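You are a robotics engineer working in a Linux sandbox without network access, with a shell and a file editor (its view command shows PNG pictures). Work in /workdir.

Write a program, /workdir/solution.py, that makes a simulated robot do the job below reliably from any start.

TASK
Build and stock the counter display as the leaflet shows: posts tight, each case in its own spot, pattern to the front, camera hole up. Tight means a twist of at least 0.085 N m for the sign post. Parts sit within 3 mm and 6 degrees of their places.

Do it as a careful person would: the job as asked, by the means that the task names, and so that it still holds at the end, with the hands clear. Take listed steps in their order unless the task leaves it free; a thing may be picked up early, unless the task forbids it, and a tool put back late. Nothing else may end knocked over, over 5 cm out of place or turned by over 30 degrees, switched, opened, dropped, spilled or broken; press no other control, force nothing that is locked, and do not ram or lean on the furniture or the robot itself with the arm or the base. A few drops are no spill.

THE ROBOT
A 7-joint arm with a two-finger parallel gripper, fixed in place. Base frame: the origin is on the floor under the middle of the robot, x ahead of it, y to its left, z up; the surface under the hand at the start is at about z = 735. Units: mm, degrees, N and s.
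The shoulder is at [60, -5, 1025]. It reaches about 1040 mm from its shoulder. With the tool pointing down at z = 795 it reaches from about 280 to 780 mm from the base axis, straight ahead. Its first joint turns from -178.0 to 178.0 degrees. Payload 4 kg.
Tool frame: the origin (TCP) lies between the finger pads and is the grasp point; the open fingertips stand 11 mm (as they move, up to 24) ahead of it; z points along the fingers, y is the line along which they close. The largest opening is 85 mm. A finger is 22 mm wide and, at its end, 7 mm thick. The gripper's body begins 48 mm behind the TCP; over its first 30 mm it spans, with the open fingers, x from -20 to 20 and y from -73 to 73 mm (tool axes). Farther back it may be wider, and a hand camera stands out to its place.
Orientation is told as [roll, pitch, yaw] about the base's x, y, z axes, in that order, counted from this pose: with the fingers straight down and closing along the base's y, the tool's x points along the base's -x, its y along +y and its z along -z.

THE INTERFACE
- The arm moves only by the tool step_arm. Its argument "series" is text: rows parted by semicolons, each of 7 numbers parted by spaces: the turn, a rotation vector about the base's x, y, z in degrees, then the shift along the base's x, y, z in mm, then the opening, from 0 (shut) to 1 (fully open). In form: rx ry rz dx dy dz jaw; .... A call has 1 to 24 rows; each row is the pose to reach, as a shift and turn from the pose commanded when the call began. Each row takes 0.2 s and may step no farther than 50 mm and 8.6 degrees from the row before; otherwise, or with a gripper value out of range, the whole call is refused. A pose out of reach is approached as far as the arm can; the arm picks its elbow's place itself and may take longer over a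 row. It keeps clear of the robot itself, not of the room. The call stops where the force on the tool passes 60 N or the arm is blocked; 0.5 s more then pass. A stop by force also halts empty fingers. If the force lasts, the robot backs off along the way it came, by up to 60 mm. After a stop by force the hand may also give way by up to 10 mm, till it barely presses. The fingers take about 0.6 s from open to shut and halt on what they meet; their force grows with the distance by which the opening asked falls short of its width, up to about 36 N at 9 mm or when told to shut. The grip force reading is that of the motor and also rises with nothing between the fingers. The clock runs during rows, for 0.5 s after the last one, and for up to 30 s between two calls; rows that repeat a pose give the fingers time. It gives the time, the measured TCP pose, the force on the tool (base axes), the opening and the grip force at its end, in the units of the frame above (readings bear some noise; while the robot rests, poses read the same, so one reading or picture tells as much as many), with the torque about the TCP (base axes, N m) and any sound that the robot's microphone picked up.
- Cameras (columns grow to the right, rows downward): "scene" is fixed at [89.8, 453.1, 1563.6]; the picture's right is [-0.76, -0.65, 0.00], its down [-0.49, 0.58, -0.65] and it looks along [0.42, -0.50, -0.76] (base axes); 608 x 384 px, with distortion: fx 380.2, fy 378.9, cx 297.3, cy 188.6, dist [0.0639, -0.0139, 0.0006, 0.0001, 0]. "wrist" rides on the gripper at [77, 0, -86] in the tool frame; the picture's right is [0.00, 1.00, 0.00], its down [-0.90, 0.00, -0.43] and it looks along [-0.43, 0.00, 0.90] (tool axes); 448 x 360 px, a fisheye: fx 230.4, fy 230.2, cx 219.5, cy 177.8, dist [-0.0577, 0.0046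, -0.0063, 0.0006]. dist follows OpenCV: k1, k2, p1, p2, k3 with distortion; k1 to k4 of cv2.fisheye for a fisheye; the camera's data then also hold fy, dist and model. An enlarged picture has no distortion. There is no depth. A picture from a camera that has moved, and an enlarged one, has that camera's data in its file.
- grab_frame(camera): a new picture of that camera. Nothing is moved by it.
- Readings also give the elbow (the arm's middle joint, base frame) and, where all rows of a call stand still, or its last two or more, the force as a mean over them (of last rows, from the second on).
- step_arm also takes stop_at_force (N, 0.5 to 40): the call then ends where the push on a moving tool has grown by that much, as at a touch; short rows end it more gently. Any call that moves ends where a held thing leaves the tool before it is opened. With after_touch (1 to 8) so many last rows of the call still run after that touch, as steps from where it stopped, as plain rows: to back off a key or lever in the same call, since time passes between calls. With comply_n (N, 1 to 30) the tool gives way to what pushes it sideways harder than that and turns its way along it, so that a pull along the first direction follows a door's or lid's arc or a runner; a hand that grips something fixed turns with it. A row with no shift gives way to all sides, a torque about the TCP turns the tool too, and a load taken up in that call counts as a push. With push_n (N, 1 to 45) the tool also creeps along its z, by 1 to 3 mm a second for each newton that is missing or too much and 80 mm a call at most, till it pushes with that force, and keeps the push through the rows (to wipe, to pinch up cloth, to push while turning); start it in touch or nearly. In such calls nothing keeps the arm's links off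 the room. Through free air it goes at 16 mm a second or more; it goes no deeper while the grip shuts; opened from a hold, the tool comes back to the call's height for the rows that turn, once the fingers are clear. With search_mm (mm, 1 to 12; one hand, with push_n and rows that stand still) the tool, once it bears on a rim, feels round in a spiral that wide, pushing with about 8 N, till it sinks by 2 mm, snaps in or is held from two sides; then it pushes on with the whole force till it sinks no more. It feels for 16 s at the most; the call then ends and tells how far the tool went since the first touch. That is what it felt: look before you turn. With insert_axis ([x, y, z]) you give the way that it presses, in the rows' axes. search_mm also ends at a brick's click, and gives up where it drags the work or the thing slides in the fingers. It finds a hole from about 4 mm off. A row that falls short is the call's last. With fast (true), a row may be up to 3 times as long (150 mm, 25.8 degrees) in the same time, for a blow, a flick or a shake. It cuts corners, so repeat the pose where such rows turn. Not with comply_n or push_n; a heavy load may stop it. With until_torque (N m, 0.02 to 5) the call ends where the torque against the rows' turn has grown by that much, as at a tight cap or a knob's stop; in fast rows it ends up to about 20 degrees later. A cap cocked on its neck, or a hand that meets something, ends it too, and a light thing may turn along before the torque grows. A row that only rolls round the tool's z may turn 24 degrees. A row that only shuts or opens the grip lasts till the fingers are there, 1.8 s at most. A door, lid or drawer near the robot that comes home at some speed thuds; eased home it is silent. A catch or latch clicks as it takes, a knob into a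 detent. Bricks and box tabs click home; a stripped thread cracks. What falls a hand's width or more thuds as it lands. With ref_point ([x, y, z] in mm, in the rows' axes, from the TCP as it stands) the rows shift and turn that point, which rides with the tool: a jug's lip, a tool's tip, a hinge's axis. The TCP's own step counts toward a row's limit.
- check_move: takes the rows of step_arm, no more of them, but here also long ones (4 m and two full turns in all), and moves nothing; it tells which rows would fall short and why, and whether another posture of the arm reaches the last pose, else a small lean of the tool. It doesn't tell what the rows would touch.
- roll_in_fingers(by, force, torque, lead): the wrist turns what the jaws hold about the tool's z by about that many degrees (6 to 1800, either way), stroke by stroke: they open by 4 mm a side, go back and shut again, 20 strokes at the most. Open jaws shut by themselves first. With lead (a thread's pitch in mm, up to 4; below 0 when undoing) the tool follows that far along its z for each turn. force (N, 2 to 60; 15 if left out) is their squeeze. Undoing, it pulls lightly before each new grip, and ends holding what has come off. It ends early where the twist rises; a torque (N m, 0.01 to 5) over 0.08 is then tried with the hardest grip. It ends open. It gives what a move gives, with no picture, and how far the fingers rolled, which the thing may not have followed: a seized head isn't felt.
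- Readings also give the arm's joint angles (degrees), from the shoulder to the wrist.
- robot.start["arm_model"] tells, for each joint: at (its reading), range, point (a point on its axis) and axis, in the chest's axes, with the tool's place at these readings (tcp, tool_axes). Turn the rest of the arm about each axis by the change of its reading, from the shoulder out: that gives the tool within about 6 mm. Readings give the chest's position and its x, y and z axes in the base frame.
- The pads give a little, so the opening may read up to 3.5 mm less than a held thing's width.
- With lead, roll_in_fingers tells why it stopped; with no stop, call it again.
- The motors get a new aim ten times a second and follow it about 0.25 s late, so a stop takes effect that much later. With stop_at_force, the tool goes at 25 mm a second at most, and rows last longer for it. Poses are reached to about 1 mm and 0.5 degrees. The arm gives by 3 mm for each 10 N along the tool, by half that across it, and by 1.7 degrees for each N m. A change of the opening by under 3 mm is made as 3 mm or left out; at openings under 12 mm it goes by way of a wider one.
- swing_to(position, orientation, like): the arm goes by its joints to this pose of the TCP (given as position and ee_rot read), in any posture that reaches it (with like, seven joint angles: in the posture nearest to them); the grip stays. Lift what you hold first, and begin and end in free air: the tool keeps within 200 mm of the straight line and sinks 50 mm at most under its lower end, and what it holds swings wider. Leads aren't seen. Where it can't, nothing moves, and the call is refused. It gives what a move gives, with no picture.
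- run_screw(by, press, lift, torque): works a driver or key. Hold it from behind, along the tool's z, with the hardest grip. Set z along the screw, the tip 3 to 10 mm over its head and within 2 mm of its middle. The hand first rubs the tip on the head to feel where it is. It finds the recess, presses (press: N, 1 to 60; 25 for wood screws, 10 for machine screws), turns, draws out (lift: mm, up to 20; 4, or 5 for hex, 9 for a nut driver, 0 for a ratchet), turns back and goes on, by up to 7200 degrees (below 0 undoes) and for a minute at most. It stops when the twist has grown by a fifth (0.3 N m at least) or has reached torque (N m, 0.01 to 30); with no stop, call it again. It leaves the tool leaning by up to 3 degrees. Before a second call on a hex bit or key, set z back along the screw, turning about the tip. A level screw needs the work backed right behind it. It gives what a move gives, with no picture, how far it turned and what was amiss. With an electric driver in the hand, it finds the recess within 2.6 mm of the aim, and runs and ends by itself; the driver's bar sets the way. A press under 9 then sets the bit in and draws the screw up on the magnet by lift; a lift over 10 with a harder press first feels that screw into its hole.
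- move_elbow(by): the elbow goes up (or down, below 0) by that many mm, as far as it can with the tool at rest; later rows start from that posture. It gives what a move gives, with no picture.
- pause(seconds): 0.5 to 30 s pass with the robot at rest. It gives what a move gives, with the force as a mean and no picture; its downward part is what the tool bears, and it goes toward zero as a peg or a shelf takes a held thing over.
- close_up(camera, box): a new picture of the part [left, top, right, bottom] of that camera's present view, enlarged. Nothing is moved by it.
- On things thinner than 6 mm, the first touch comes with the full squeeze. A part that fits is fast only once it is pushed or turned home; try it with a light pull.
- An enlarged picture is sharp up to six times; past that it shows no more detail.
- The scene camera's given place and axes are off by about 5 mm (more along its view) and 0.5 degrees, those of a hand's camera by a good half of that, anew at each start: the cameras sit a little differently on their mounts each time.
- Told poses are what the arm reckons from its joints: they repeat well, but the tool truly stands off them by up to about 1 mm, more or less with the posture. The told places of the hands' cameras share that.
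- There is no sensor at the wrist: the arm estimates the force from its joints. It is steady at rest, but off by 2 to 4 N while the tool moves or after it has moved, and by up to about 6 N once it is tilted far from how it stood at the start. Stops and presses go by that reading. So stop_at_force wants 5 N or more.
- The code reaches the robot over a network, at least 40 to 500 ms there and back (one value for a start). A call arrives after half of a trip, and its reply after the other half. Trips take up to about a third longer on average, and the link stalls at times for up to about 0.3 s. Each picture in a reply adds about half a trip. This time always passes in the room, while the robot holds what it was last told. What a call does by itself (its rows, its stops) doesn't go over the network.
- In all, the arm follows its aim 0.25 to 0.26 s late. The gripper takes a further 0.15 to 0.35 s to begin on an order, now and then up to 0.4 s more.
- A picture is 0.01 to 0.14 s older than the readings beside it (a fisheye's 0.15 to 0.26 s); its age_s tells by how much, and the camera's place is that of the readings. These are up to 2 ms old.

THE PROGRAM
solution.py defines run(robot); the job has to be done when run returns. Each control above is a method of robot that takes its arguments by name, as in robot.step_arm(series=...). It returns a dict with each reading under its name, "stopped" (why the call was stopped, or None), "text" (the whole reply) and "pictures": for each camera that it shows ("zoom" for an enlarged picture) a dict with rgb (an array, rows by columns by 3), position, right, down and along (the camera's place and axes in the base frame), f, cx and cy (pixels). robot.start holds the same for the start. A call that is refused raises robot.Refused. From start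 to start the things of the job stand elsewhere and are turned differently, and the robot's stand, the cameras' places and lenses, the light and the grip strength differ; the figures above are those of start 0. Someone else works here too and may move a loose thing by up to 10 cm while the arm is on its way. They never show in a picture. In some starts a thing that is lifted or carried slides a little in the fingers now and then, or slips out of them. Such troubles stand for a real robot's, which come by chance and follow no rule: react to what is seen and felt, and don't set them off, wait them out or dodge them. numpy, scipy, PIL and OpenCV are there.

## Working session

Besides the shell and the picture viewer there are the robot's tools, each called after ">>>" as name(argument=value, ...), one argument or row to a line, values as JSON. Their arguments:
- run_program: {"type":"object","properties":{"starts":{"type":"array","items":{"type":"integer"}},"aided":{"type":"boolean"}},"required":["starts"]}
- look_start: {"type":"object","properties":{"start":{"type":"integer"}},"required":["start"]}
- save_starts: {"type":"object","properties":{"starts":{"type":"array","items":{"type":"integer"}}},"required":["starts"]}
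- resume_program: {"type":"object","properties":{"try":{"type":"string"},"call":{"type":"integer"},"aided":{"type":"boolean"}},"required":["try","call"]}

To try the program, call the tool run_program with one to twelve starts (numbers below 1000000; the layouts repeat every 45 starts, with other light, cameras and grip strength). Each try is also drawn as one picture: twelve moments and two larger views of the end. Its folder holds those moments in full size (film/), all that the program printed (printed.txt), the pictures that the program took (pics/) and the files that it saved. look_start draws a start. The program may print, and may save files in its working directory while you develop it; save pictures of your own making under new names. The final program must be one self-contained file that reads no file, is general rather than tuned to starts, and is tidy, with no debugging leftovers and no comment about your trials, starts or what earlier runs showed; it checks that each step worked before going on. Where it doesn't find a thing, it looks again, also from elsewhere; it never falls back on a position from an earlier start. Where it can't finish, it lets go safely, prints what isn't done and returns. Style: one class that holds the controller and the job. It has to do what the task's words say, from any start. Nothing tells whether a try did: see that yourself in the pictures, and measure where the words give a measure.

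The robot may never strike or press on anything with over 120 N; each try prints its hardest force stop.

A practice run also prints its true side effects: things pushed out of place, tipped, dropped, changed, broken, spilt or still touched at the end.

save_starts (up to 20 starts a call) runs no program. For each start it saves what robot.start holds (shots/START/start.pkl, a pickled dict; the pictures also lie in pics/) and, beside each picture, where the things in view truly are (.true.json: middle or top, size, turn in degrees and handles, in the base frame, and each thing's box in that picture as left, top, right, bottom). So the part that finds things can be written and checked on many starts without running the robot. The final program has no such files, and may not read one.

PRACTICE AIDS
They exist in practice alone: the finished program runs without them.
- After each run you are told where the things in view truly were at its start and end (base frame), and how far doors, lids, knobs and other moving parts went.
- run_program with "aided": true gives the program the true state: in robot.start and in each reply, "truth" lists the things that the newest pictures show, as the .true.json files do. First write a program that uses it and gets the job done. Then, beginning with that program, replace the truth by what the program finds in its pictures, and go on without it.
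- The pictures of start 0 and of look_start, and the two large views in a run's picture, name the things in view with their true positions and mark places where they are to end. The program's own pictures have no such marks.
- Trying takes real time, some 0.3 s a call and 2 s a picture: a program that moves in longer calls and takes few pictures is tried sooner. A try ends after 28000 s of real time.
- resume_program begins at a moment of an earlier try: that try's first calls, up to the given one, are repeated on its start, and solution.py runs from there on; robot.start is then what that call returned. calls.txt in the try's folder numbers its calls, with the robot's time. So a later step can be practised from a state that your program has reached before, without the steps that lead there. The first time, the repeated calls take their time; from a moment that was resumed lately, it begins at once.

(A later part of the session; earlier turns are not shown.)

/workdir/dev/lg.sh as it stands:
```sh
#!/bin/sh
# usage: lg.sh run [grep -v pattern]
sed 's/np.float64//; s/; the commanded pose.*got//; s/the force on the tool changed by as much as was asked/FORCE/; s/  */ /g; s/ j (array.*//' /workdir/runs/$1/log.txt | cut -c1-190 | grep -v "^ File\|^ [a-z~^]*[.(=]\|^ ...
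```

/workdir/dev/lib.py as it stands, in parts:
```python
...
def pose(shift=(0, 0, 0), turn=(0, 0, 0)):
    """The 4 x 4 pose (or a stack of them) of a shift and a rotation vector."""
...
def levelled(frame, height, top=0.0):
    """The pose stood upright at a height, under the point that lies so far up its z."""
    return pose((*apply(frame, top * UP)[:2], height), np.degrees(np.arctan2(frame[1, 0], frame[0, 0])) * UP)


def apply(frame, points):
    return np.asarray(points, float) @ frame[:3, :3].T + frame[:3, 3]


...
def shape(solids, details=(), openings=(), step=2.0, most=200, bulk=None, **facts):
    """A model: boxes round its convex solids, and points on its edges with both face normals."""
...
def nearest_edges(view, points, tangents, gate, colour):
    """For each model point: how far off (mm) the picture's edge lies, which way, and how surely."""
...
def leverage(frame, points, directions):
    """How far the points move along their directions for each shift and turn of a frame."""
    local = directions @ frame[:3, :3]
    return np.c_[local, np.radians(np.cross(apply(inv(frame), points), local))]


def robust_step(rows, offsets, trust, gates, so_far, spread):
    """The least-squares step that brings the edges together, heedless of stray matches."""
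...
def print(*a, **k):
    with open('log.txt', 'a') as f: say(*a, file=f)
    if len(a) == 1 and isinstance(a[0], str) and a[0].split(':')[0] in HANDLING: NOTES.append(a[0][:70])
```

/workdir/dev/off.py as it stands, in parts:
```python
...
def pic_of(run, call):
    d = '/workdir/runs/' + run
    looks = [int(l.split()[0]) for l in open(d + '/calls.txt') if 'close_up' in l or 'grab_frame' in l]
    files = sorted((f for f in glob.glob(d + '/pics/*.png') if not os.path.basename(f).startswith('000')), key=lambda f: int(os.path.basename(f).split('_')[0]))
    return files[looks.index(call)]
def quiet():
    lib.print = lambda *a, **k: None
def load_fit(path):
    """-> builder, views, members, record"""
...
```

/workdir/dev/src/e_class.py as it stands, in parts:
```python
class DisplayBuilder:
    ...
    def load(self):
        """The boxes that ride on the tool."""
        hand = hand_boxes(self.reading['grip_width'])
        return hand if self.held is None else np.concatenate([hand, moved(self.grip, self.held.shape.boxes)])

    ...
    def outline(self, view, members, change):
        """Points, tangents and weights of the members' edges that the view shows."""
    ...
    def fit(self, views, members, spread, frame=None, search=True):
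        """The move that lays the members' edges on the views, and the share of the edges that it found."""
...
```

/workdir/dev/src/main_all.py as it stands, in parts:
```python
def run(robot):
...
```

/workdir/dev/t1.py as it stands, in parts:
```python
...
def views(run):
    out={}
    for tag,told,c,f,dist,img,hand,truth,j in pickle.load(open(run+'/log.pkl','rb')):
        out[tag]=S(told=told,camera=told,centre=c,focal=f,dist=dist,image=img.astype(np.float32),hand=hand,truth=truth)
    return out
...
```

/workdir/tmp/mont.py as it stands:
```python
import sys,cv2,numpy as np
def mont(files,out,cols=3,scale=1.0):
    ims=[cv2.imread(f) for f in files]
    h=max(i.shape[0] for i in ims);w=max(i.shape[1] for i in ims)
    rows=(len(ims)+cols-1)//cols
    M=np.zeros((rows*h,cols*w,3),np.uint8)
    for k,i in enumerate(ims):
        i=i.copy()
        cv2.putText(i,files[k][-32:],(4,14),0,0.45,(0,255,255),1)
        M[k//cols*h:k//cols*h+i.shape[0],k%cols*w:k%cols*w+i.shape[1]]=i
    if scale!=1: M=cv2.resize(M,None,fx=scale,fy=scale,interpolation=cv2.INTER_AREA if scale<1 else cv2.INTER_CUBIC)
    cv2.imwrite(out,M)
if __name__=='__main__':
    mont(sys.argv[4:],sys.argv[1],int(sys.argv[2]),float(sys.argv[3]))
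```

```bash
cd /workdir/dev; sed -n '43,55p' ../runs/025_start2/moves.txt | cut -c1-125; python - <<'EOF'
from off import *
import subprocess
fs=[pic_of('025_start2',c) for c in (42,65,66)]
subprocess.run(['python','../tmp/mont.py','../tmp/m.png','3','1']+fs)
EOF
grep -h "roll_in" ../runs/025_start*/log.txt | cut -c1-150 | head -30
```

```text
43 grab_frame None None None None None None  1
44 step_arm 105.6 [428.3, 486.1, 1005.7] [0.1, 0.1, -89.8] [0.4, 0.0, 0.2] 14.0 [45.6, 46.0, -19.7, 46.7, 14.1, 89.0, 30.4] -
45 step_arm 108.0 [427.5, 484.7, 997.4] [0.1, 0.1, -89.9] [1.3, -0.6, 0.6] 14.0 [45.3, 45.8, -19.7, 48.6, 14.0, 87.3, 30.2] 0
46 step_arm 111.7 [428.3, 485.4, 986.1] [0.2, 0.3, -89.9] [3.4, 1.0, 5.4] 14.0 [45.0, 45.9, -19.7, 50.6, 14.1, 85.0, 30.0] 0.
47 step_arm 113.7 [428.3, 485.5, 986.1] [0.2, 0.3, -89.9] [1.5, -0.7, 0.5] 20.8 [45.0, 45.9, -19.7, 50.6, 14.1, 85.0, 30.0] 0
48 step_arm 115.3 [427.6, 483.9, 989.8] [-0.3, -0.1, -89.9] [1.1, -0.3, -0.4] 20.8 [45.1, 46.2, -19.7, 49.2, 13.9, 86.7, 30.2
49 step_arm 117.7 [427.8, 485.4, 986.5] [-0.3, -0.2, -89.9] [0.8, -0.8, -0.3] 20.8 [45.2, 46.5, -19.6, 49.2, 13.9, 86.4, 30.2
50 step_arm 120.1 [428.7, 485.1, 987.8] [-0.3, -0.2, -89.9] [0.7, -0.6, -1.5] 20.8 [45.1, 46.5, -19.6, 49.0, 13.9, 86.6, 30.3
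51 step_arm 122.5 [428.2, 485.1, 986.4] [-0.3, -0.2, -89.9] [0.6, 0.1, 0.0] 20.8 [45.1, 46.5, -19.6, 49.2, 13.9, 86.4, 30.2] 
52 roll_in_fingers 172.3 [428.7, 485.7, 984.9] [0.3, 0.2, 89.8] [-0.2, 0.6, -0.6] 22.0 [59.7, 45.4, 18.1, 50.3, -13.0, 86.2, 
53 roll_in_fingers 230.5 [428.8, 486.1, 984.4] [0.1, -0.7, 89.6] [-0.4, 0.8, -2.4] 22.0 [59.8, 44.7, 18.1, 51.8, -13.3, 84.6,
54 roll_in_fingers 254.4 [427.9, 484.9, 984.4] [-0.2, 0.2, -125.8] [1.0, 0.6, -0.5] 22.0 [47.8, 45.1, -11.9, 51.0, 8.2, 84.3,
55 roll_in_fingers 275.2 [428.8, 506.9, 987.5] [0.1, -0.4, 70.5] [3.3, 0.5, -0.6] 0.0 [61.6, 48.1, 22.1, 45.1, -16.5, 88.7, -
   [56] roll_in_fingers stopped: the twist at the wrist rose to the torque asked for [361.6, 489.3, 983.4] [0.6, -0.1, 0.5]
   [57] roll_in_fingers stopped: the twist at the wrist rose to the torque asked for [362.0, 489.1, 983.5] [1.1, 0.1, -0.1]
   [89] roll_in_fingers stopped: the twist at the wrist rose to the torque asked for [481.3, 369.7, 984.3] [-0.3, -0.4, -0.7]
   [90] roll_in_fingers stopped: the twist at the wrist rose to the torque asked for [481.3, 369.7, 984.4] [-0.6, -0.7, -0.6]
   [54] roll_in_fingers stopped: the twist at the wrist rose to the torque asked for [427.9, 484.9, 984.4] [1.0, 0.6, -0.5]
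   [55] roll_in_fingers stopped: the grip shut on nothing [428.8, 506.9, 987.5] [3.3, 0.5, -0.6]
   [56] roll_in_fingers stopped: the jaws are shut, and hold nothing [429.3, 507.4, 987.0] [3.1, 0.8, -0.7]
   [57] roll_in_fingers stopped: the jaws are shut, and hold nothing [429.7, 507.8, 986.7] [3.1, 0.8, -0.6]
   [58] roll_in_fingers stopped: the jaws are shut, and hold nothing [429.6, 507.8, 986.7] [2.9, 0.8, -1.0]
   [59] roll_in_fingers stopped: the jaws are shut, and hold nothing [429.6, 507.8, 986.7] [2.9, 0.8, -1.1]
   [57] roll_in_fingers stopped: the twist at the wrist rose to the torque asked for [555.2, -85.1, 981.4] [2.2, -0.9, 1.7]
   [58] roll_in_fingers stopped: the twist at the wrist rose to the torque asked for [555.2, -84.1, 981.4] [2.5, 1.9, 0.4]
   [88] roll_in_fingers stopped: the twist at the wrist rose to the torque asked for [556.5, -253.8, 983.1] [-0.1, -0.3, 1.4]
   [55] roll_in_fingers stopped: the twist at the wrist rose to the torque asked for [411.4, 422.1, 983.0] [2.1, -0.2, -0.9]
   [82] roll_in_fingers stopped: the twist at the wrist rose to the torque asked for [553.8, 331.1, 985.0] [2.8, 0.7, 0.6]
   [83] roll_in_fingers stopped: the twist at the wrist rose to the torque asked for [553.9, 331.2, 985.1] [2.6, -0.5, 0.4]
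```

View /workdir/tmp/m.png

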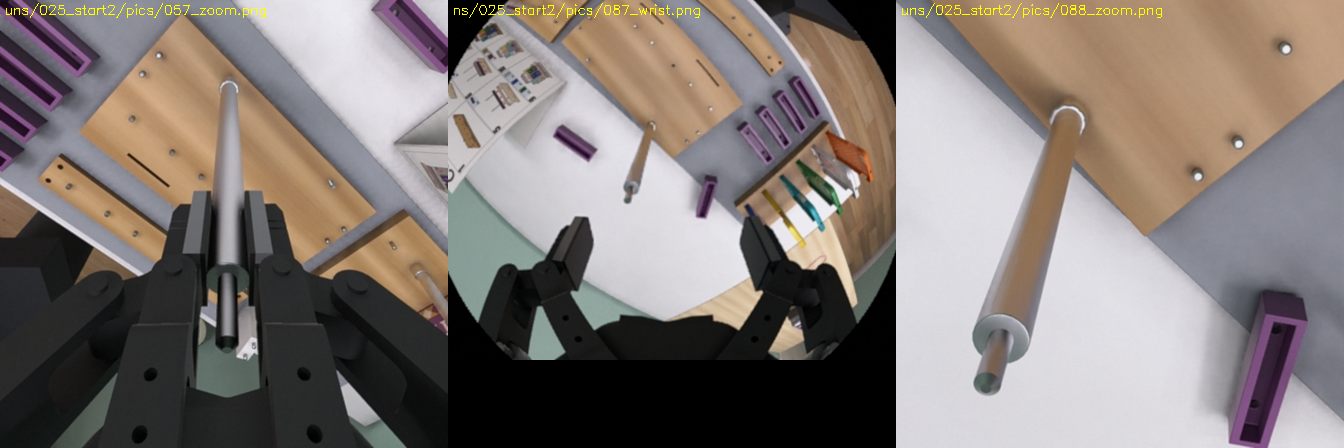

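```bash
cd /workdir/runs; for r in 025_start1 025_start2 025_start3 025_start4 023_start14; do echo $r; grep -B1 "roll_in" $r/moves.txt | grep -v "^--" | head -11 | python -c "
import sys,re
for l in sys.stdin:
    L=re.findall(r'\[[^\]]*\]',l); w=l.split()
    print(' ',w[0],w[1][:4],w[2],L[0],L[1],L[3])
"; done | tr -d ',' | cut -c1-120
```

```text
025_start1
  54 step 123.0 [361.8 488.8 987.2] [0.0 -0.1 -75.0] [56.2 39.2 -4.1 61.0 2.7 80.0 45.2]
  55 roll 172.9 [361.4 489.9 985.3] [0.0 -0.2 104.6] [67.9 39.5 20.3 61.9 -13.1 80.4 -125.2]
  56 roll 238.9 [361.6 489.3 983.4] [0.0 0.0 166.5] [59.6 39.1 2.8 61.5 -1.7 79.3 -70.6]
  57 roll 250.6 [362.0 489.1 983.5] [0.0 0.1 161.8] [60.1 39.2 3.8 61.4 -2.4 79.5 -74.9]
  87 step 312.5 [481.8 368.9 987.1] [0.1 0.1 -105.3] [32.8 38.0 -16.4 64.7 10.2 78.5 26.8]
  88 roll 362.1 [481.8 369.6 985.9] [-0.1 0.0 74.6] [53.0 37.8 23.4 65.7 -14.3 79.1 -136.7]
  89 roll 428.5 [481.3 369.7 984.3] [0.0 0.5 131.4] [46.4 37.0 9.8 65.6 -5.5 77.8 -86.1]
  90 roll 440.1 [481.3 369.7 984.4] [0.0 0.6 127.1] [47.0 37.0 10.8 65.5 -6.0 78.0 -90.0]
025_start2
  51 step 122.5 [428.2 485.1 986.4] [-0.3 -0.2 -89.9] [45.1 46.5 -19.6 49.2 13.9 86.4 30.2]
  52 roll 172.3 [428.7 485.7 984.9] [0.3 0.2 89.8] [59.7 45.4 18.1 50.3 -13.0 86.2 -136.0]
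  53 roll 230.5 [428.8 486.1 984.4] [0.1 -0.7 89.6] [59.8 44.7 18.1 51.8 -13.3 84.6 -135.9]
  54 roll 254.4 [427.9 484.9 984.4] [-0.2 0.2 -125.8] [47.8 45.1 -11.9 51.0 8.2 84.3 -2.8]
  55 roll 275.2 [428.8 506.9 987.5] [0.1 -0.4 70.5] [61.6 48.1 22.1 45.1 -16.5 88.7 -155.6]
  56 roll 277.5 [429.3 507.4 987.0] [0.0 -0.4 70.5] [61.5 48.2 22.1 44.9 -16.5 88.8 -155.7]
  57 roll 279.8 [429.7 507.8 986.7] [0.0 -0.4 70.5] [61.5 48.3 22.1 44.7 -16.5 88.8 -155.7]
  58 roll 282.0 [429.6 507.8 986.7] [0.0 -0.4 70.5] [61.5 48.3 22.1 44.8 -16.5 88.8 -155.7]
  59 roll 284.3 [429.6 507.8 986.7] [0.0 -0.4 70.4] [61.5 48.3 22.1 44.8 -16.5 88.8 -155.7]
025_start3
  55 step 124.4 [554.3 -84.2 985.8] [0.2 0.2 -149.9] [-17.6 29.4 -12.7 79.4 6.6 71.6 34.5]
  56 roll 174.3 [554.4 -84.0 983.7] [0.0 0.0 29.7] [13.0 31.8 38.1 80.7 -19.7 74.3 -124.0]
  57 roll 241.4 [555.2 -85.1 981.4] [0.1 -0.7 87.8] [4.5 30.1 24.3 80.1 -13.2 72.7 -71.3]
  58 roll 253.1 [555.2 -84.1 981.4] [0.1 -0.6 82.2] [5.4 30.2 25.6 80.3 -13.8 72.7 -76.4]
  85 step 306.5 [555.9 -254.4 986.6] [0.0 -0.1 -164.5] [-28.3 36.6 -1.9 65.7 1.2 77.8 42.0]
  86 roll 355.9 [557.0 -253.8 984.8] [0.1 -0.4 15.2] [-8.3 39.4 38.2 67.2 -23.8 80.6 -121.1]
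  87 roll 414.7 [557.0 -254.0 983.0] [-0.2 -0.8 15.1] [-8.3 39.0 37.8 68.1 -23.6 79.5 -121.2]
  88 roll 426.5 [556.5 -253.8 983.1] [0.0 -0.8 5.3] [-7.3 39.4 40.0 68.3 -25.0 79.9 -130.0]
025_start4
  52 step 120.2 [412.0 422.1 986.2] [0.0 -0.3 -92.4] [46.2 35.9 -7.6 67.4 4.7 77.2 34.2]
  53 roll 169.5 [411.8 423.0 984.8] [-0.3 -0.6 87.5] [61.8 35.7 22.1 69.5 -13.2 76.6 -133.2]
  54 roll 228.3 [411.0 422.1 982.8] [-0.4 -1.0 87.4] [60.7 35.1 19.9 70.5 -12.1 75.3 -133.9]
  55 roll 240.4 [411.4 422.1 983.0] [-0.2 -1.1 77.7] [61.8 35.3 22.1 70.5 -13.5 75.6 -142.6]
  80 step 292.3 [554.0 330.4 986.7] [0.1 -0.3 -107.6] [28.4 43.1 -12.8 54.6 9.0 83.2 33.5]
  81 roll 342.3 [554.2 330.6 985.9] [-0.2 -0.6 72.2] [44.0 42.5 23.9 56.9 -16.4 82.9 -131.9]
  82 roll 409.9 [553.8 331.1 985.0] [-0.2 -0.3 122.0] [38.9 42.1 12.1 56.1 -8.5 82.3 -86.7]
  83 roll 421.4 [553.9 331.2 985.1] [0.0 -0.4 120.5] [38.9 42.3 12.4 55.8 -8.8 82.7 -88.0]
023_start14
  58 step 125.7 [468.1 391.4 986.0] [0.1 0.0 -90.0] [38.0 38.4 -11.6 63.4 7.4 78.8 41.5]
  59 roll 175.0 [468.5 391.5 983.1] [0.1 0.6 90.2] [55.0 39.0 22.8 63.9 -13.9 80.2 -124.2]
  60 roll 241.7 [469.0 391.4 981.0] [0.3 1.1 155.5] [47.0 37.8 5.4 64.6 -2.2 77.6 -66.7]
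  61 roll 253.7 [469.0 391.2 981.0] [0.2 1.1 142.4] [48.4 37.9 8.4 64.4 -4.1 78.0 -78.5]
  88 step 314.3 [590.0 271.8 986.8] [-0.1 0.0 -119.7] [37.2 43.2 23.8 55.5 -16.2 84.2 42.6]
  89 roll 363.6 [590.1 272.6 983.7] [0.2 0.4 60.2] [40.7 44.7 32.5 55.2 -22.1 85.8 -134.2]
  90 roll 429.6 [589.9 272.5 982.3] [0.4 -0.6 125.1] [32.2 43.0 12.7 54.9 -9.2 83.5 -76.6]
  91 roll 441.5 [589.9 272.3 982.4] [0.3 -0.6 120.3] [32.7 42.9 13.7 55.2 -9.9 83.3 -81.0]
```

```bash
cd /workdir/dev; ./lg.sh 025_start1 | awk '/=== step 6/,/=== step 8/' | grep -v "sank\|taken\|plinth+" | sed 's/\] \[[-0-9., ]*\]$/]/' | cut -c1-150; sed -n '216,221p' ../runs/025_start1/moves.txt | cut -c1-100
```

```text
=== step 6 holder purple
 [209] fit#133 holder 1.00 d=[-0.74 0.49 0.4 0.95 0.08 0.05] -> [187.86 533.89 739.92 0.37 1.15 134.69]
 [209] fit#134 holder 1.00 d=[-0.83 -0.27 0.07 0.17 0.86 0.01] -> [289.01 637.44 739.96 -0.44 0.84 77.72]
 [210] fit#135 holder 0.98 d=[-0.51 -0.17 0.6 0.66 0.71 0.15] -> [289.22 637.28 740.56 0.07 1.05 77.86]
 take holder purple hold [ -2.95 0. 38.34 -0. -7. 180. ] cost 1.7 tool [ 288.96 634.65 778.9 6.84 -1.47 -102.13]
 [219] step_arm stopped: stopped in row 4: the held thing left the tool; the commanded pose is now the measured one [289.2, 634.8, 865.0]
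holder: the way was stopped: stopped in row 4: the held thing left the tool; the commanded pose is now the measured one
 [225] fit#136 holder 0.98 d=[-0.29 0.56 -0.16 0.46 -0.23 -0.14] -> [ 90.39 424.8 741.12 0.52 0.38 125.45]
 [225] fit#137 holder 0.99 d=[ 0.29 -0.48 -1.31 0.57 1.3 -0.04] -> [188.28 534.76 738.61 -1.24 1.31 134.65]
 [225] fit#138 holder 0.98 d=[ 0.67 0.04 0.13 0.48 -0.48 -0.3 ] -> [116.65 464.55 740.34 0.8 0.33 134.54]
 [225] fit#139 holder 0.99 d=[ 0.54 -0.84 1.2 -0.01 -0.19 -0.01] -> [152.37 500.23 740.8 0.22 -0.1 134.72]
 [225] fit#140 holder 0.72 d=[ 3.32 -3.47 -1.78 -2.19 3.41 -3.42] -> [329.44 637.68 739.22 -4.19 1.25 77.8 ]
 [225] fit#141 holder 0.99 d=[ 0.56 2.27 0.05 -0.01 -0.39 0.61] -> [152.34 500.35 741.05 0.46 -0.21 134.67]
 [225] fit#142 holder 1.00 d=[-2.37 0.8 -1.94 0.14 0.8 0.59] -> [188.23 535.09 739.06 -0.86 0.56 134.65]
 [225] fit#143 holder 0.69 d=[ 4.37 -21. 0.09 -2.35 3.42 -3.43] -> [327.83 637.51 741.09 -4.34 1.15 77.79]
 [225] fit#144 holder 0.98 d=[-2.45 10.87 0.55 0.6 -1.3 4.08] -> [116.72 465.33 741.55 1.82 -0.01 134.08]
 [225] fit#145 holder 0.98 d=[-1.56 15.07 0.69 0.23 -0.54 -0.74] -> [ 90.64 425.33 741.69 0.72 -0.05 125.2 ]
 [225] fit#146 holder 0.36 d=[-9.36 -1.69 -7.83 -0.04 2.61 1.36] -> [321.99 649.52 733.17 -1.24 2.41 54.17]
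 [225] fit#147 holder 0.98 d=[ 1.32 1.23 0.16 0.46 -0.29 3.51] -> [ 90.4 424.83 741.16 0.58 0.33 125.38]
 [225] fit#148 holder 0.43 d=[ 4.48 0.39 1.25 1.23 -0.18 -0.72] -> [303.79 622. 742.25 1.14 0.73 80.53]
 [226] fit#149 holder 0.90 d=[-1.11 -0.24 -0.16 0.05 1.26 -0. ] -> [189.01 534.73 739.04 -1.45 0.68 134.66]
 take holder purple hold [ -2.95 0. 38.34 -0. -7. 180. ] cost 5.7 tool [190.69 533.06 777.54 4.98 4.92 -45.34]
 [243] fit#150 holder 0.86 d=[-0.62 0.79 -1.99 0.17 0.87 -0.2 ] -> [391.38 398.95 850.06 -0.05 -0.51 -45.28]
 [243] fit#152 shelf 0.81 d=[-0.1 -0.54 0. 0. -0. -0.02] -> [390.88 397.85 817.97 0.03 -0.01 -45.11]
 lined up holder end [0. 0. 0.4 0. 0. 0. ] grip [ -1.84 0.83 36.45 -0.17 -6.13 179.79]
 let go at [-0.11 28.29 72.19 0.01 -0.38 -0.32] F [-1.0, 1.1, 2.0]
 [255] fit#153 holder 0.91 d=[ 1.46 0.4 3.3 -0.3 -2.24 0.21] -> [392.19 397.09 831.27 -1.13 -2.01 -44.9 ]
 inspected holder [ 1.46 0.4 3.3 -0.3 -2.24 0.21] on plinth [ 1.76 27.95 73.3 -0.3 -2.23 -0.13]
holder: the part does not sit right
 [261] fit#154 holder 0.99 d=[ 0.84 0.56 1.21 0.05 -1.91 -0.3 ] -> [393.15 396.94 832.51 -1.83 -3.84 -45.18]
 [261] fit#155 holder 0.00 d=[-0. -0. 0. 0. 0. -0.] -> [390.18 401.28 741. 0. 0. 134.06]
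 [261] fit#156 holder 0.00 d=[-0. 0. 0. 0. 0. -0.] -> [375.56 415.95 741. 0. 0. 138.12]
 [261] fit#157 holder 0.00 d=[-0. 0. 0. 0. 0. -0.] -> [287.61 502.68 741. 0. 0. 138.12]
 [261] fit#158 holder 0.00 d=[-0. 0. 0. 0. 0. -0.] -> [360.13 431.75 741. 0. 0. 138.12]
 [261] fit#159 holder 0.00 d=[0. 0. 0. 0. 0. 0.] -> [270.79 519.52 741. 0. 0. 125.94]
 [261] fit#160 holder 0.00 d=[0. 0. 0. 0. 0. 0.] -> [246.86 547.53 741. 0. 0. 125.94]
 [261] fit#161 holder 0.71 d=[ 7.05 3.92 3.65 0.67 4.66 -2.18] -> [177.29 475.99 744.65 -5.26 2.93 135.85]
 [261] fit#162 holder 0.00 d=[ 0. 0. 0. 0. 0. -0.] -> [257.86 533.3 741. 0. 0. 138.12]
 [261] fit#163 holder 0.00 d=[-0. -0. 0. 0. 0. -0.] -> [343.19 449.83 741. 0. 0. 134.06]
 [262] fit#164 holder 1.00 d=[-0.43 -0.55 -0.1 0.13 0.38 0.24] -> [392.47 396.85 832.38 -1.56 -3.53 -44.94]
 take holder purple hold [ -2.95 0. 38.34 -0. -7. 180. ] cost 1.7 tool [388.65 400.75 870.45 -7.66 -7.55 135.05]
 [276] fit#165 holder 0.92 d=[ 0.03 0.54 2.57 0.02 -2.65 -0.04] -> [390.26 397.68 845.3 1.24 2.43 -45.03]
 [276] fit#167 shelf 0.88 d=[-0.06 -0.15 0. 0. -0. 0.03] -> [391.11 397.99 818.14 0.01 -0.01 -45.15]
 [279] fit#168 holder 0.88 d=[-0.06 0.12 0.01 0.02 -0.03 -0. ] -> [391.45 398.33 846.62 0.19 0.12 -45.04]
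 [279] fit#170 shelf 0.96 d=[-0.02 0.04 0. 0. -0. 0.02] -> [391.02 398.13 818.22 0. -0.01 -45.12]
 lined up holder end [0. 0. 0.4 0. 0. 0. ] grip [ -4.17 0.67 40.77 -0.04 -9.68 179.96]
 let go at [ 0.59 28.11 72.55 -0.18 -0.52 -0.26] F [0.5, -0.3, 2.7]
 [287] fit#171 holder 0.90 d=[-0.33 -0.38 0.18 -0.53 -0.04 1.05] -> [390.51 398.09 828.4 -0.51 0.17 -44.06]
 inspected holder [-0.35 -0.14 0. -0.01 0. 1.05] on plinth [-0.13 27.31 70. -0.01 0. 0.76]
=== step 7 holder purple
 [290] fit#172 holder 0.97 d=[-0.83 0.35 -0.24 0.26 0.46 0.39] -> [ 90.81 423.96 740.88 -0.36 0.55 125.84]
 [290] fit#173 holder 0.97 d=[-0.15 -0.07 0.09 -0.67 0.41 0.21] -> [117.12 464.49 740.43 -0.81 -0.58 134.75]
 [290] fit#174 holder 0.98 d=[-0.28 0.32 -0.37 -0.09 0.09 0.06] -> [152.41 499.74 740.43 -0.15 -0.06 134.78]
 [290] fit#175 holder 0.97 d=[-1.09 0.23 -0.53 -0.68 0.41 0.69] -> [117.14 464.49 740.47 -0.81 -0.59 134.75]
 [290] fit#176 holder 0.98 d=[ 1.06 0.34 -0.41 0.01 0.17 0.74] -> [152.47 499.63 740.59 -0.19 0.09 134.8 ]
 [290] fit#177 holder 0.41 d=[-0.9 2.02 -2.68 -0.77 3.83 6.81] -> [329.86 635.22 738.32 -2.89 3. 71.79]
 [290] fit#178 holder 0.77 d=[ 9.49 2.3 -0.36 -0.85 3.19 -2.53] -> [126.79 454.97 740.64 -4.2 0.44 135.55]
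 [290] fit#179 holder 0.91 d=[14.63 -0.39 -0.88 1.31 5.06 -3.21] -> [155.03 496.38 740.12 -5.43 3.87 134.79]
 [290] fit#180 holder 0.14 d=[-0. 2.07 0.16 -0.46 -0.01 0.13] -> [351.36 626.54 741.16 -0.41 -0.26 61.07]
 [290] fit#181 holder 0.96 d=[ 7.73 5.03 0.61 0.39 0.85 -11.81] -> [ 91.39 423.86 741.61 -0.81 0.83 126.31]
 [290] fit#182 holder 0.62 d=[11.38 -0.16 3.51 0.02 -0.71 0.79] -> [170.17 482.07 744.51 0.85 -0.33 134.85]
 [290] fit#183 holder 0.37 d=[-2.11 7.71 5.66 -1.23 0.6 -2.92] -> [109.52 434.12 746.66 -1.41 -0.71 102.7 ]
 [291] fit#184 holder 0.86 d=[0.32 0.57 0.58 0.42 0.2 0. ] -> [151.71 499.57 741.01 -0.03 0.59 134.78]
 take holder purple hold [-26.95 0. 38.34 0. -7. 0. ] cost 7.8 tool [170.77 480.65 779.35 4.97 4.93 134.79]
 [306] fit#185 holder 0.94 d=[ 0.57 0.81 -1.81 -0.02 0.8 -0.2 ] -> [461.99 325.67 849.08 -0.93 0.1 134.97]
 [306] fit#187 shelf 0.93 d=[ 0.08 0.09 0. 0. -0. 0.23] -> [390.59 398.56 818.2 0. 0.01 -44.98]
 lined up holder end [ 0. 0. 0.4 0. 0. 180. ] grip [-26.38 -0.8 36.6 -0.02 -7.8 -0.2 ]
 let go at [ 101.31 27.5 72.08 0.18 -0.14 -179.76] F [-0.9, -0.1, 2.0]
 [314] fit#188 holder 0.95 d=[ 2.18 0.07 3.23 -0.04 -1.34 0.31] -> [463.2 326.09 831.4 -0.56 -1.24 -44.67]
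 inspected holder [ 2.18 0.07 3.23 -0.04 -1.34 0.31] on plinth [102.88 27.51 73.23 -0.04 -1.34 0.26]
holder: the part does not sit right
 [320] fit#189 holder 0.94 d=[ 0.26 0.79 0.32 0. 0.14 -0.19] -> [463.93 326.48 831.73 -0.5 -1.11 -44.86]
 [320] fit#190 holder 0.00 d=[0. 0. 0. 0. 0. 0.] -> [330.06 467.22 741. 0. 0. 125.94]
 [320] fit#191 holder 0.00 d=[ 0. 0. 0. 0. 0. -0.] -> [420.3 370.42 741. 0. 0. 134.06]
 [320] fit#192 holder 0.00 d=[-0. 0. 0. 0. 0. -0.] -> [434.63 357.72 741. 0. 0. 134.06]
 [320] fit#193 holder 0.00 d=[ 0. 0. 0. 0. 0. -0.] -> [400.34 394.14 741. 0. 0. 130. ]
 [320] fit#194 holder 0.00 d=[-0. 0. 0. 0. 0. 0.] -> [323.03 450.97 741. 0. 0. 158.44]
 [320] fit#195 holder 0.00 d=[-0. -0. 0. 0. 0. -0.] -> [388.63 403.14 741. 0. 0. 134.06]
 [320] fit#196 holder 0.00 d=[ 0. 0. 0. 0. 0. -0.] -> [356.93 433.78 741. 0. 0. 134.06]
 [320] fit#197 holder 0.00 d=[0. 0. 0. 0. 0. 0.] -> [312.58 472.47 741. 0. 0. 158.44]
 [320] fit#198 holder 0.00 d=[-0. 0. 0. 0. 0. -0.] -> [450.94 338.76 741. 0. 0. 134.06]
 [321] fit#199 holder 0.99 d=[-1.59 -0.59 -1.19 0.36 0.22 0.25] -> [462.41 327.16 830.5 -0.08 -1.04 -44.61]
 take holder purple hold [ 26.95 -0. 38.34 0. 7. 180. ] cost 2.6 tool [480.98 308.55 869.29 4.46 4.07 135.41]
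 [335] fit#200 holder 0.90 d=[ 0.95 0.69 -0.33 -0.13 -0.15 0.31] -> [461.92 326.42 847.33 0.09 0.13 -45.52]
 [335] fit#202 shelf 0.91 d=[-0.06 0.01 0. -0. -0. -0.02] -> [390.64 398.44 817.97 0.02 -0.01 -45.07]
 lined up holder end [0. 0. 0.4 0. 0. 0. ] grip [ 25.92 0.65 38.14 0.13 6.85 -179.7 ]
 NOTE caught 3
 [346] fit#203 holder 0.89 d=[-0.06 0.09 0.02 0.01 0.14 -0.29] -> [460.6 327.5 847.05 0.06 0.21 -44.82]
 [346] fit#205 shelf 0.93 d=[-0.57 0.02 0. 0. -0. -0.04] -> [389.7 398.77 818.08 0.02 -0.03 -45.05]
 lined up holder end [0. 0. 0.4 0. 0. 0. ] grip [ 26.02 0.74 38.14 0.13 6.99 -179.99]
 [351] step_arm stopped: stopped in row 5: FORCE [479.1, 310.1, 876.4]
 NOTE caught 10
 [355] fit#206 holder 0.92 d=[-0.86 0.19 1.85 -0.31 -0.55 0.16] -> [459.53 328.45 845.51 -0.08 0.76 -45.43]
 [355] fit#208 shelf 0.89 d=[-0.08 -0.03 0. 0. -0. -0.04] -> [389.84 398.87 817.84 0.02 -0.03 -45.08]
 lined up holder end [0. 0. 0.4 0. 0. 0. ] grip [ 26.92 0.83 39.9 0.44 6.45 -179.85]
 let go at [100.51 28.2 71.37 0.21 -0.33 0.02] F [-1.5, 0.4, 2.4]
 [363] fit#209 holder 0.98 d=[-0.07 1.01 1.21 0.81 -0.23 0.37] -> [461.39 328.54 829.07 0.7 -0.55 -44.71]
 inspected holder [-0.18 0.63 -0. -0.03 0.01 0.37] on plinth [99.82 27.9 70. -0.03 0.01 0.21]
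=== step 8 holder purple
216 step_arm 683.5 [288.9, 634.7, 778.8] [-0.2, 7.1, -102.4] [0.6, 0.7, 0.4] 36.4 [67.3, 59.7, -5.1,
217 step_arm 685.2 [288.8, 634.7, 779.0] [-0.2, 7.1, -102.4] [0.7, 0.9, 0.7] 24.0 [67.3, 59.7, -5.1,
218 step_arm 688.5 [289.1, 635.2, 809.2] [-0.2, 7.1, -102.4] [0.1, 0.8, -1.6] 24.0 [67.3, 57.5, -5.3
219 step_arm 690.5 [289.2, 634.8, 865.0] [-0.2, 7.2, -102.4] [-0.2, 0.0, -0.5] 11.5 [67.2, 54.0, -5.
220 step_arm 691.8 [289.2, 634.9, 864.6] [-0.2, 7.1, -102.4] [-0.3, -0.1, -1.0] 18.4 [67.2, 54.1, -5
221 step_arm 694.5 [289.2, 635.0, 887.2] [-0.2, 7.1, -102.4] [-1.1, -0.9, 0.2] 18.8 [67.2, 53.0, -5.
```

```bash
cd /workdir/runs/025_start1/ov; python /workdir/tmp/mont.py /workdir/tmp/m.png 3 0.55 243_150_holder0.jpg 255_153_holder0.jpg 262_164_holder0.jpg 276_165_holder0.jpg 287_171_holder0.jpg 314_188_holder0.jpg; python - <<'EOF'
import json,glob
d=json.load(open(glob.glob('/workdir/shots/1/pics/*wrist.true.json')[0]))
for t in (d if isinstance(d,list) else d.get('things',d)):
    if 'holder' in str(t) or 'riser' in str(t): print(str(t)[:260]); 
EOF
```

```text
{'name': 'white riser', 'centre': [510.0, 52.0, 774.0], 'size': [18.0, 46.0, 67.0], 'yaw': -52.0, 'tilt': 0, 'foot_top_z': [741.0, 808.0]}
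{'name': 'white riser', 'centre': [397.0, 69.0, 774.0], 'size': [18.0, 46.0, 67.0], 'yaw': 0.0, 'tilt': 0, 'foot_top_z': [741.0, 808.0]}
{'name': 'purple case holder', 'centre': [90.0, 425.0, 754.0], 'size': [95.0, 24.0, 26.0], 'yaw': 125.0, 'tilt': 0, 'foot_top_z': [741.0, 767.0], 'box': [222, 111, 270, 148]}
{'name': 'purple case holder', 'centre': [117.0, 465.0, 754.0], 'size': [95.0, 24.0, 26.0], 'yaw': -45.0, 'tilt': 0, 'foot_top_z': [741.0, 767.0], 'box': [242, 121, 286, 162]}
{'name': 'purple case holder', 'centre': [153.0, 501.0, 754.0], 'size': [95.0, 24.0, 26.0], 'yaw': -45.0, 'tilt': 0, 'foot_top_z': [741.0, 767.0], 'box': [257, 137, 300, 178]}
{'name': 'purple case holder', 'centre': [188.0, 536.0, 754.0], 'size': [95.0, 24.0, 26.0], 'yaw': -45.0, 'tilt': 0, 'foot_top_z': [741.0, 767.0], 'box': [271, 153, 312, 191]}
{'name': 'purple case holder', 'centre': [224.0, 571.0, 754.0], 'size': [95.0, 24.0, 26.0], 'yaw': -45.0, 'tilt': 0, 'foot_top_z': [741.0, 767.0], 'box': [284, 168, 322, 205]}
```

View /workdir/tmp/m.png

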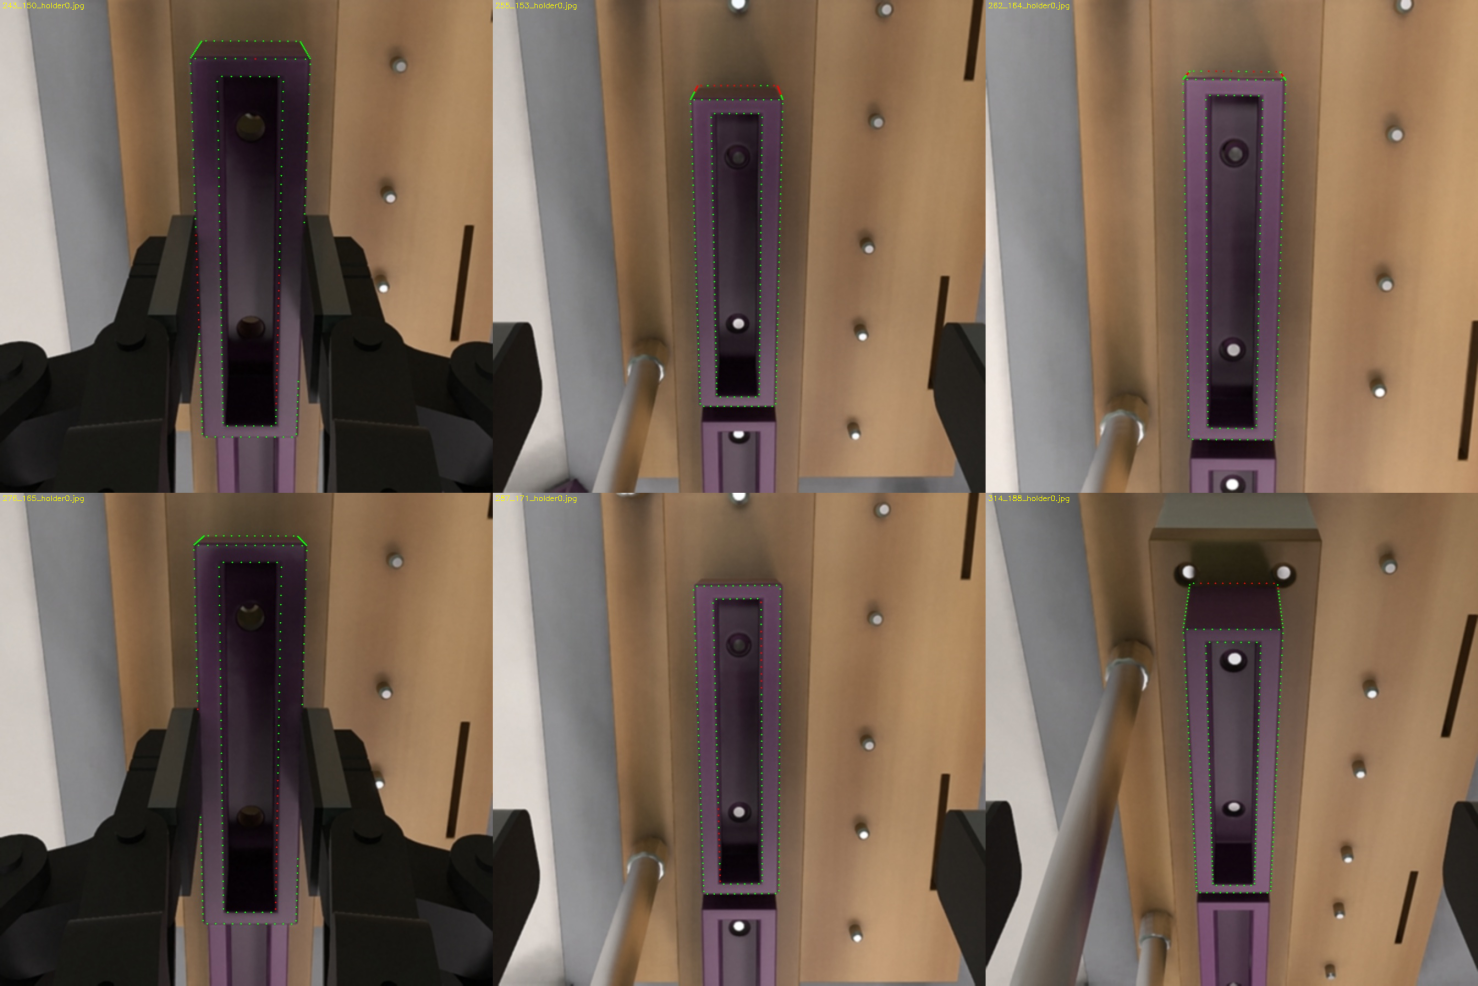

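```bash
cd /workdir/dev; cat > p8.py <<'EOF'
from off import *
import collections
quiet()
LEVEL = dict(holder=(735,741,759,829), riser=(735,741,759), shelf=(735,741,819), plinth=(759,), sign=(757,994), card=(747,749), tray=(757,))
out = collections.defaultdict(list)
for kind in sys.argv[1:]:
  for f in sorted(glob.glob(f'../runs/025_start*/fits/*_{kind}.pkl')):
    d = pickle.load(open(f,'rb'))
    if d['held'] or d['share'] < 0.85 or len(d['members'])>1 or d['views'][-1]['dist'] is not None or not d['search']: continue
    b, views, (p,), d = load_fit(f); v = views[-1]
    P = d['change'] @ p.pose
    z = min(LEVEL[kind], key=lambda l: abs(l-P[2,3]))
    if abs(z-P[2,3])>5: continue
    p.pose = levelled(P, z-0.8, p.shape.face[2])
    ch, sh = b.fit([v],[p],(1,1,.001,.001 if kind!='card' else 3,.001,1),search=False); p.pose = ch@p.pose
    pts, tan, w = b.outline(v,[p],np.eye(4))
    off, dirs, trust, gates = nearest_edges(v, pts, tan, 0.6, p.colour if p.colour!='wood' else None)
    loc = apply(inv(p.pose), pts); dl = dirs @ p.pose[:3,:3]; F = p.shape.face
    ox, oy = np.abs(np.abs(loc[:,0])-F[0])<.3, np.abs(np.abs(loc[:,1])-F[1])<.3
    ix, iy = np.abs(np.abs(loc[:,0])-43.8)<.05, np.abs(np.abs(loc[:,1])-6.55)<.05
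    sx, sy = dl[:,0]*np.sign(loc[:,0]), dl[:,1]*np.sign(loc[:,1])
    A = np.c_[leverage(p.pose, pts, dirs)[:,[0,1,5]], sx*ox, sy*oy, sx*ix*(kind=='holder'), sy*iy*(kind=='holder')]
    x = robust_step(A, off, trust*w, gates, np.zeros(7), np.full(7,2.))
    out[kind, f.split('/')[2]].append(np.r_[x[3:], norm(v.camera[:3,3]-P[:3,3]), P[2,3]-z])
for k, a in out.items():
    a=np.array(a); print(k, len(a), 'median', np.median(a,0), 'sd', a.std(0))
EOF
python p8.py holder riser shelf plinth sign card
```

```text
Traceback (most recent call last):
  File "/workdir/dev/p8.py", line 17, in <module>
    off, dirs, trust, gates = nearest_edges(v, pts, tan, 0.6, p.colour if p.colour!='wood' else None)
                              ~~~~~~~~~~~~~^^^^^^^^^^^^^^^^^^^^^^^^^^^^^^^^^^^^^^^^^^^^^^^^^^^^^^^^^^
  File "/workdir/dev/lib.py", line 357, in nearest_edges
    peaks, offsets, slope = edge_profiles(view, points, tangents, int(gates.max() * 1.5) + 1, colour)
                                                                      ~~~~~~~~~^^
ValueError: zero-size array to reduction operation maximum which has no identity
```

```bash
cd /workdir/dev; sed -i 's/^    off, dirs, trust, gates = nearest/    if len(pts) < 40: continue\n&/' p8.py; python p8.py holder riser shelf plinth sign card
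```

```text
('holder', '025_start1') 35 median [  0.08   0.     0.     0.   462.76  -0.11] sd [  0.16   0.12   0.1    0.14 140.82   1.17]
('holder', '025_start3') 21 median [  0.07   0.01  -0.01  -0.04 203.69   1.65] sd [0.09 0.11 0.06 0.12 9.99 1.48]
('holder', '025_start4') 21 median [  0.04  -0.07  -0.14   0.04 220.29  -1.73] sd [  0.1    0.14   0.16   0.14 147.18   1.1 ]
('riser', '025_start1') 4 median [  0.04   0.03   0.     0.   233.32  -0.24] sd [ 0.02  0.03  0.    0.   12.87  0.26]
('riser', '025_start3') 4 median [ -0.03  -0.02   0.     0.   220.41  -0.97] sd [ 0.05  0.04  0.    0.   12.99  0.28]
('riser', '025_start4') 4 median [  0.05  -0.01   0.     0.   225.38  -0.63] sd [ 0.08  0.05  0.    0.   13.78  0.4 ]
('shelf', '025_start1') 2 median [  0.     0.04   0.     0.   189.43  -0.46] sd [0.   0.02 0.   0.   7.17 0.  ]
('shelf', '025_start3') 2 median [  0.    -0.06   0.     0.   181.49  -1.02] sd [0.   0.03 0.   0.   6.36 0.07]
('shelf', '025_start4') 4 median [  0.     0.     0.     0.   346.37  -0.47] sd [  0.08   0.04   0.     0.   173.25   0.47]
('plinth', '025_start1') 1 median [  0.16   0.07   0.     0.   390.63  -0.89] sd [0. 0. 0. 0. 0. 0.]
('plinth', '025_start2') 1 median [  0.16  -0.02   0.     0.   386.2   -0.74] sd [0. 0. 0. 0. 0. 0.]
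('plinth', '025_start3') 1 median [ -0.21  -0.19   0.     0.   380.16  -1.46] sd [0. 0. 0. 0. 0. 0.]
('sign', '025_start1') 2 median [  0.03  -0.01   0.     0.   221.96  -0.73] sd [ 0.03  0.03  0.    0.   13.3   0.31]
('sign', '025_start3') 2 median [  0.01  -0.     0.     0.   212.24  -0.95] sd [ 0.16  0.03  0.    0.   13.78  0.15]
('sign', '025_start4') 2 median [ -0.02  -0.     0.     0.   215.7   -0.6 ] sd [ 0.09  0.02  0.    0.   13.75  0.07]
('card', '025_start1') 3 median [ -0.01  -0.05   0.     0.   225.31  -1.1 ] sd [ 0.16  0.07  0.    0.   14.2   0.09]
```

```bash
cd /workdir/dev; f(){ ./lg.sh $1 | awk "/=== step $2/,/=== step $3/" | grep -v "sank\|taken\|plinth+\|rack+\|stopped" | sed 's/\] \[[-0-9., ]*\]$/]/; s/ -> .*//; s/ tool \[.*//' | cut -c1-130; }; f 025_start4 15 17 | head -48; f 025_start1 15 16 | head -14
```

```text
=== step 15 case white
 [502] fit#257 case 0.85 d=[-0.47 1.25 1.2 0.73 -0.09 0.04]
 take case white hold [ 33. -0. 151.5 0. -0. 180. ] cost 6.8
 [517] fit#258 case 0.87 d=[ 0.19 0.11 -0.04 0.04 -0.42 0.33]
 [517] fit#260 holder 0.85 d=[-0.07 0.32 0. -0. 0. -0.52]
 lined up case end [ 0. 0.86 1.6 6. -0. 0. ] grip [ 32.71 0.12 151.45 -0.04 -0.42 -179.67]
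 NOTE caught 18
 [526] fit#261 case 0.94 d=[ 0.03 0.06 0.39 0.16 -0.03 0.31]
 [526] fit#263 holder 0.83 d=[-0.15 0.06 0. -0. -0. 0.31]
 lined up case end [-0. 0.86 1.6 6. 0.03 0. ] grip [ 32.67 0.22 151.84 -0.2 -0.45 -179.36]
 NOTE caught 16
 [537] fit#264 case 0.94 d=[ 0.89 -0.01 -0.01 0.08 2.42 0.32]
 [537] fit#266 holder 0.77 d=[ 0.03 0.02 0. -0. 0. -0.05]
 [540] fit#267 case 0.90 d=[ 0.02 -0.02 0.06 -0.12 0.51 -0.02]
 [540] fit#269 holder 0.77 d=[ 0.02 -0.07 -0. -0. 0. 0.01]
 lined up case end [-0.01 0.86 1.6 6. 0.1 0. ] grip [ 32.45 0.17 151.91 -0.2 2.47 -179.07]
 NOTE caught 18
 [547] fit#270 case 0.95 d=[ 0.15 0.01 -0.48 0.17 -0.14 0.08]
 [547] fit#272 holder 0.82 d=[ 0.03 0.07 0. -0. 0. -0.26]
 lined up case end [-0.01 0.86 1.6 6. 0.1 0. ] grip [ 32.25 0.22 151.43 -0.37 2.32 -178.99]
 let go at [-99.77 -30.05 11.52 5.9 0.07 -0.69] F [1.8, -2.7, 5.2]
 [559] fit#273 case 0.79 d=[-0.66 -0.18 0.52 3.71 -0.08 -0.25]
 inspected case [-0.66 -0.18 0.52 3.71 -0.08 -0.25] on plinth [-100.62 -29.91 8.52 3.71 -0.1 -0.88]
 [571] fit#274 case 0.85 d=[ 0.7 -0.85 -0.33 -1.35 0.08 -0.06]
 inspected case [ 0.7 -1.64 -0.34 -0.35 0.08 -0.06] on plinth [-99.28 -31.38 7.66 -0.34 0.08 -0.69]
=== step 16 case blue
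 [575] fit#276 case 0.95 d=[ 0.17 1.08 -0.97 0.74 0.02 -0.06]
 take case blue hold [-33. 0. 151.5 0. -0. 0. ] cost 6.8
case: there is no free route
case: there is no free route
case: there is no free route
=== step 15 case white
 [708] fit#535 case 0.95 d=[-0.23 1.46 1.86 1.15 -0.16 -0.17]
 take case white hold [ 33. -0. 151.5 0. -0. 180. ] cost 6.7
 [722] fit#536 case 0.81 d=[-0.23 0.46 -0.43 -0.01 -0.26 -0. ]
 [722] fit#537 case 0.64 d=[-2.97 0.78 3.83 -0.44 -6.41 0.08]
 [722] fit#538 case 0.60 d=[ 2.97 0.09 9.45 0.24 -2.23 -0.06]
 [722] fit#540 holder 0.92 d=[-0.03 0.16 0. -0. 0. -0.55]
 lined up case end [ 0. 0.86 1.6 6. -0. 0. ] grip [ 33.17 0.46 151.07 0.01 -0.26 180. ]
 NOTE caught 17
 [729] fit#541 case 0.89 d=[ 0.17 0.25 -0.51 0.21 -0.37 0.25]
 [729] fit#543 holder 0.90 d=[-0.13 0.06 0. -0. -0. -0.11]
 lined up case end [ 0. 0.86 1.6 6. -0. 0. ] grip [ 32.91 0.75 150.55 -0.21 -0.63 -179.75]
 NOTE caught 17
 [740] fit#544 case 0.92 d=[ 0.44 -0.04 -0.53 0.33 0.16 0.21]
```

```bash
cd /workdir/runs/025_start4; sed -n '515,525p' moves.txt | cut -c1-95; python - <<'EOF'
import cv2,numpy as np
fs=['ov/517_258_case0.jpg','ov/517_260_holder1.jpg','ov/526_261_case0.jpg','ov/547_270_case0.jpg','../025_start1/ov/722_536_case0.jpg','../025_start1/ov/722_540_holder1.jpg']
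cv2.imwrite('/workdir/tmp/m.png',np.hstack([cv2.resize(cv2.imread(f)[0:420,370:530],None,fx=1.6,fy=1.6,interpolation=cv2.INTER_CUBIC) for f in fs]))
EOF
```

```text
515 step_arm 1304.7 [361.9, 313.1, 948.5] [-6.1, 0.2, 147.2] [1.7, -0.3, -0.2] 11.5 [60.8, 19.2
516 close_up None None None None None None  1
517 grab_frame None None None None None None  1
518 step_arm 1306.8 [361.6, 315.7, 945.3] [-6.1, 0.2, 146.7] [2.0, -0.7, 0.0] 11.5 [61.2, 19.7,
519 step_arm 1309.1 [362.0, 314.6, 936.5] [-6.0, 0.2, 146.7] [2.1, 0.8, 1.2] 11.5 [60.8, 20.3, 
520 step_arm 1311.3 [361.8, 315.3, 937.2] [-6.0, 0.2, 146.7] [3.0, 0.3, -0.3] 11.5 [60.8, 20.3,
521 step_arm 1313.6 [362.0, 314.9, 936.7] [-6.0, 0.2, 146.7] [3.3, 0.3, 1.0] 11.5 [60.6, 20.3, 
522 step_arm 1315.2 [362.4, 314.6, 936.0] [-6.0, 0.1, 146.8] [3.1, -0.8, 1.0] 11.5 [60.4, 20.4,
523 step_arm 1316.7 [361.3, 315.0, 938.4] [-6.1, 0.2, 146.7] [3.5, -0.3, -1.0] 11.5 [60.7, 20.1
524 step_arm 1318.0 [361.4, 315.8, 946.2] [-5.6, 0.8, 146.8] [4.4, 0.3, -3.2] 11.5 [61.5, 19.8,
525 close_up None None None None None None  1
```

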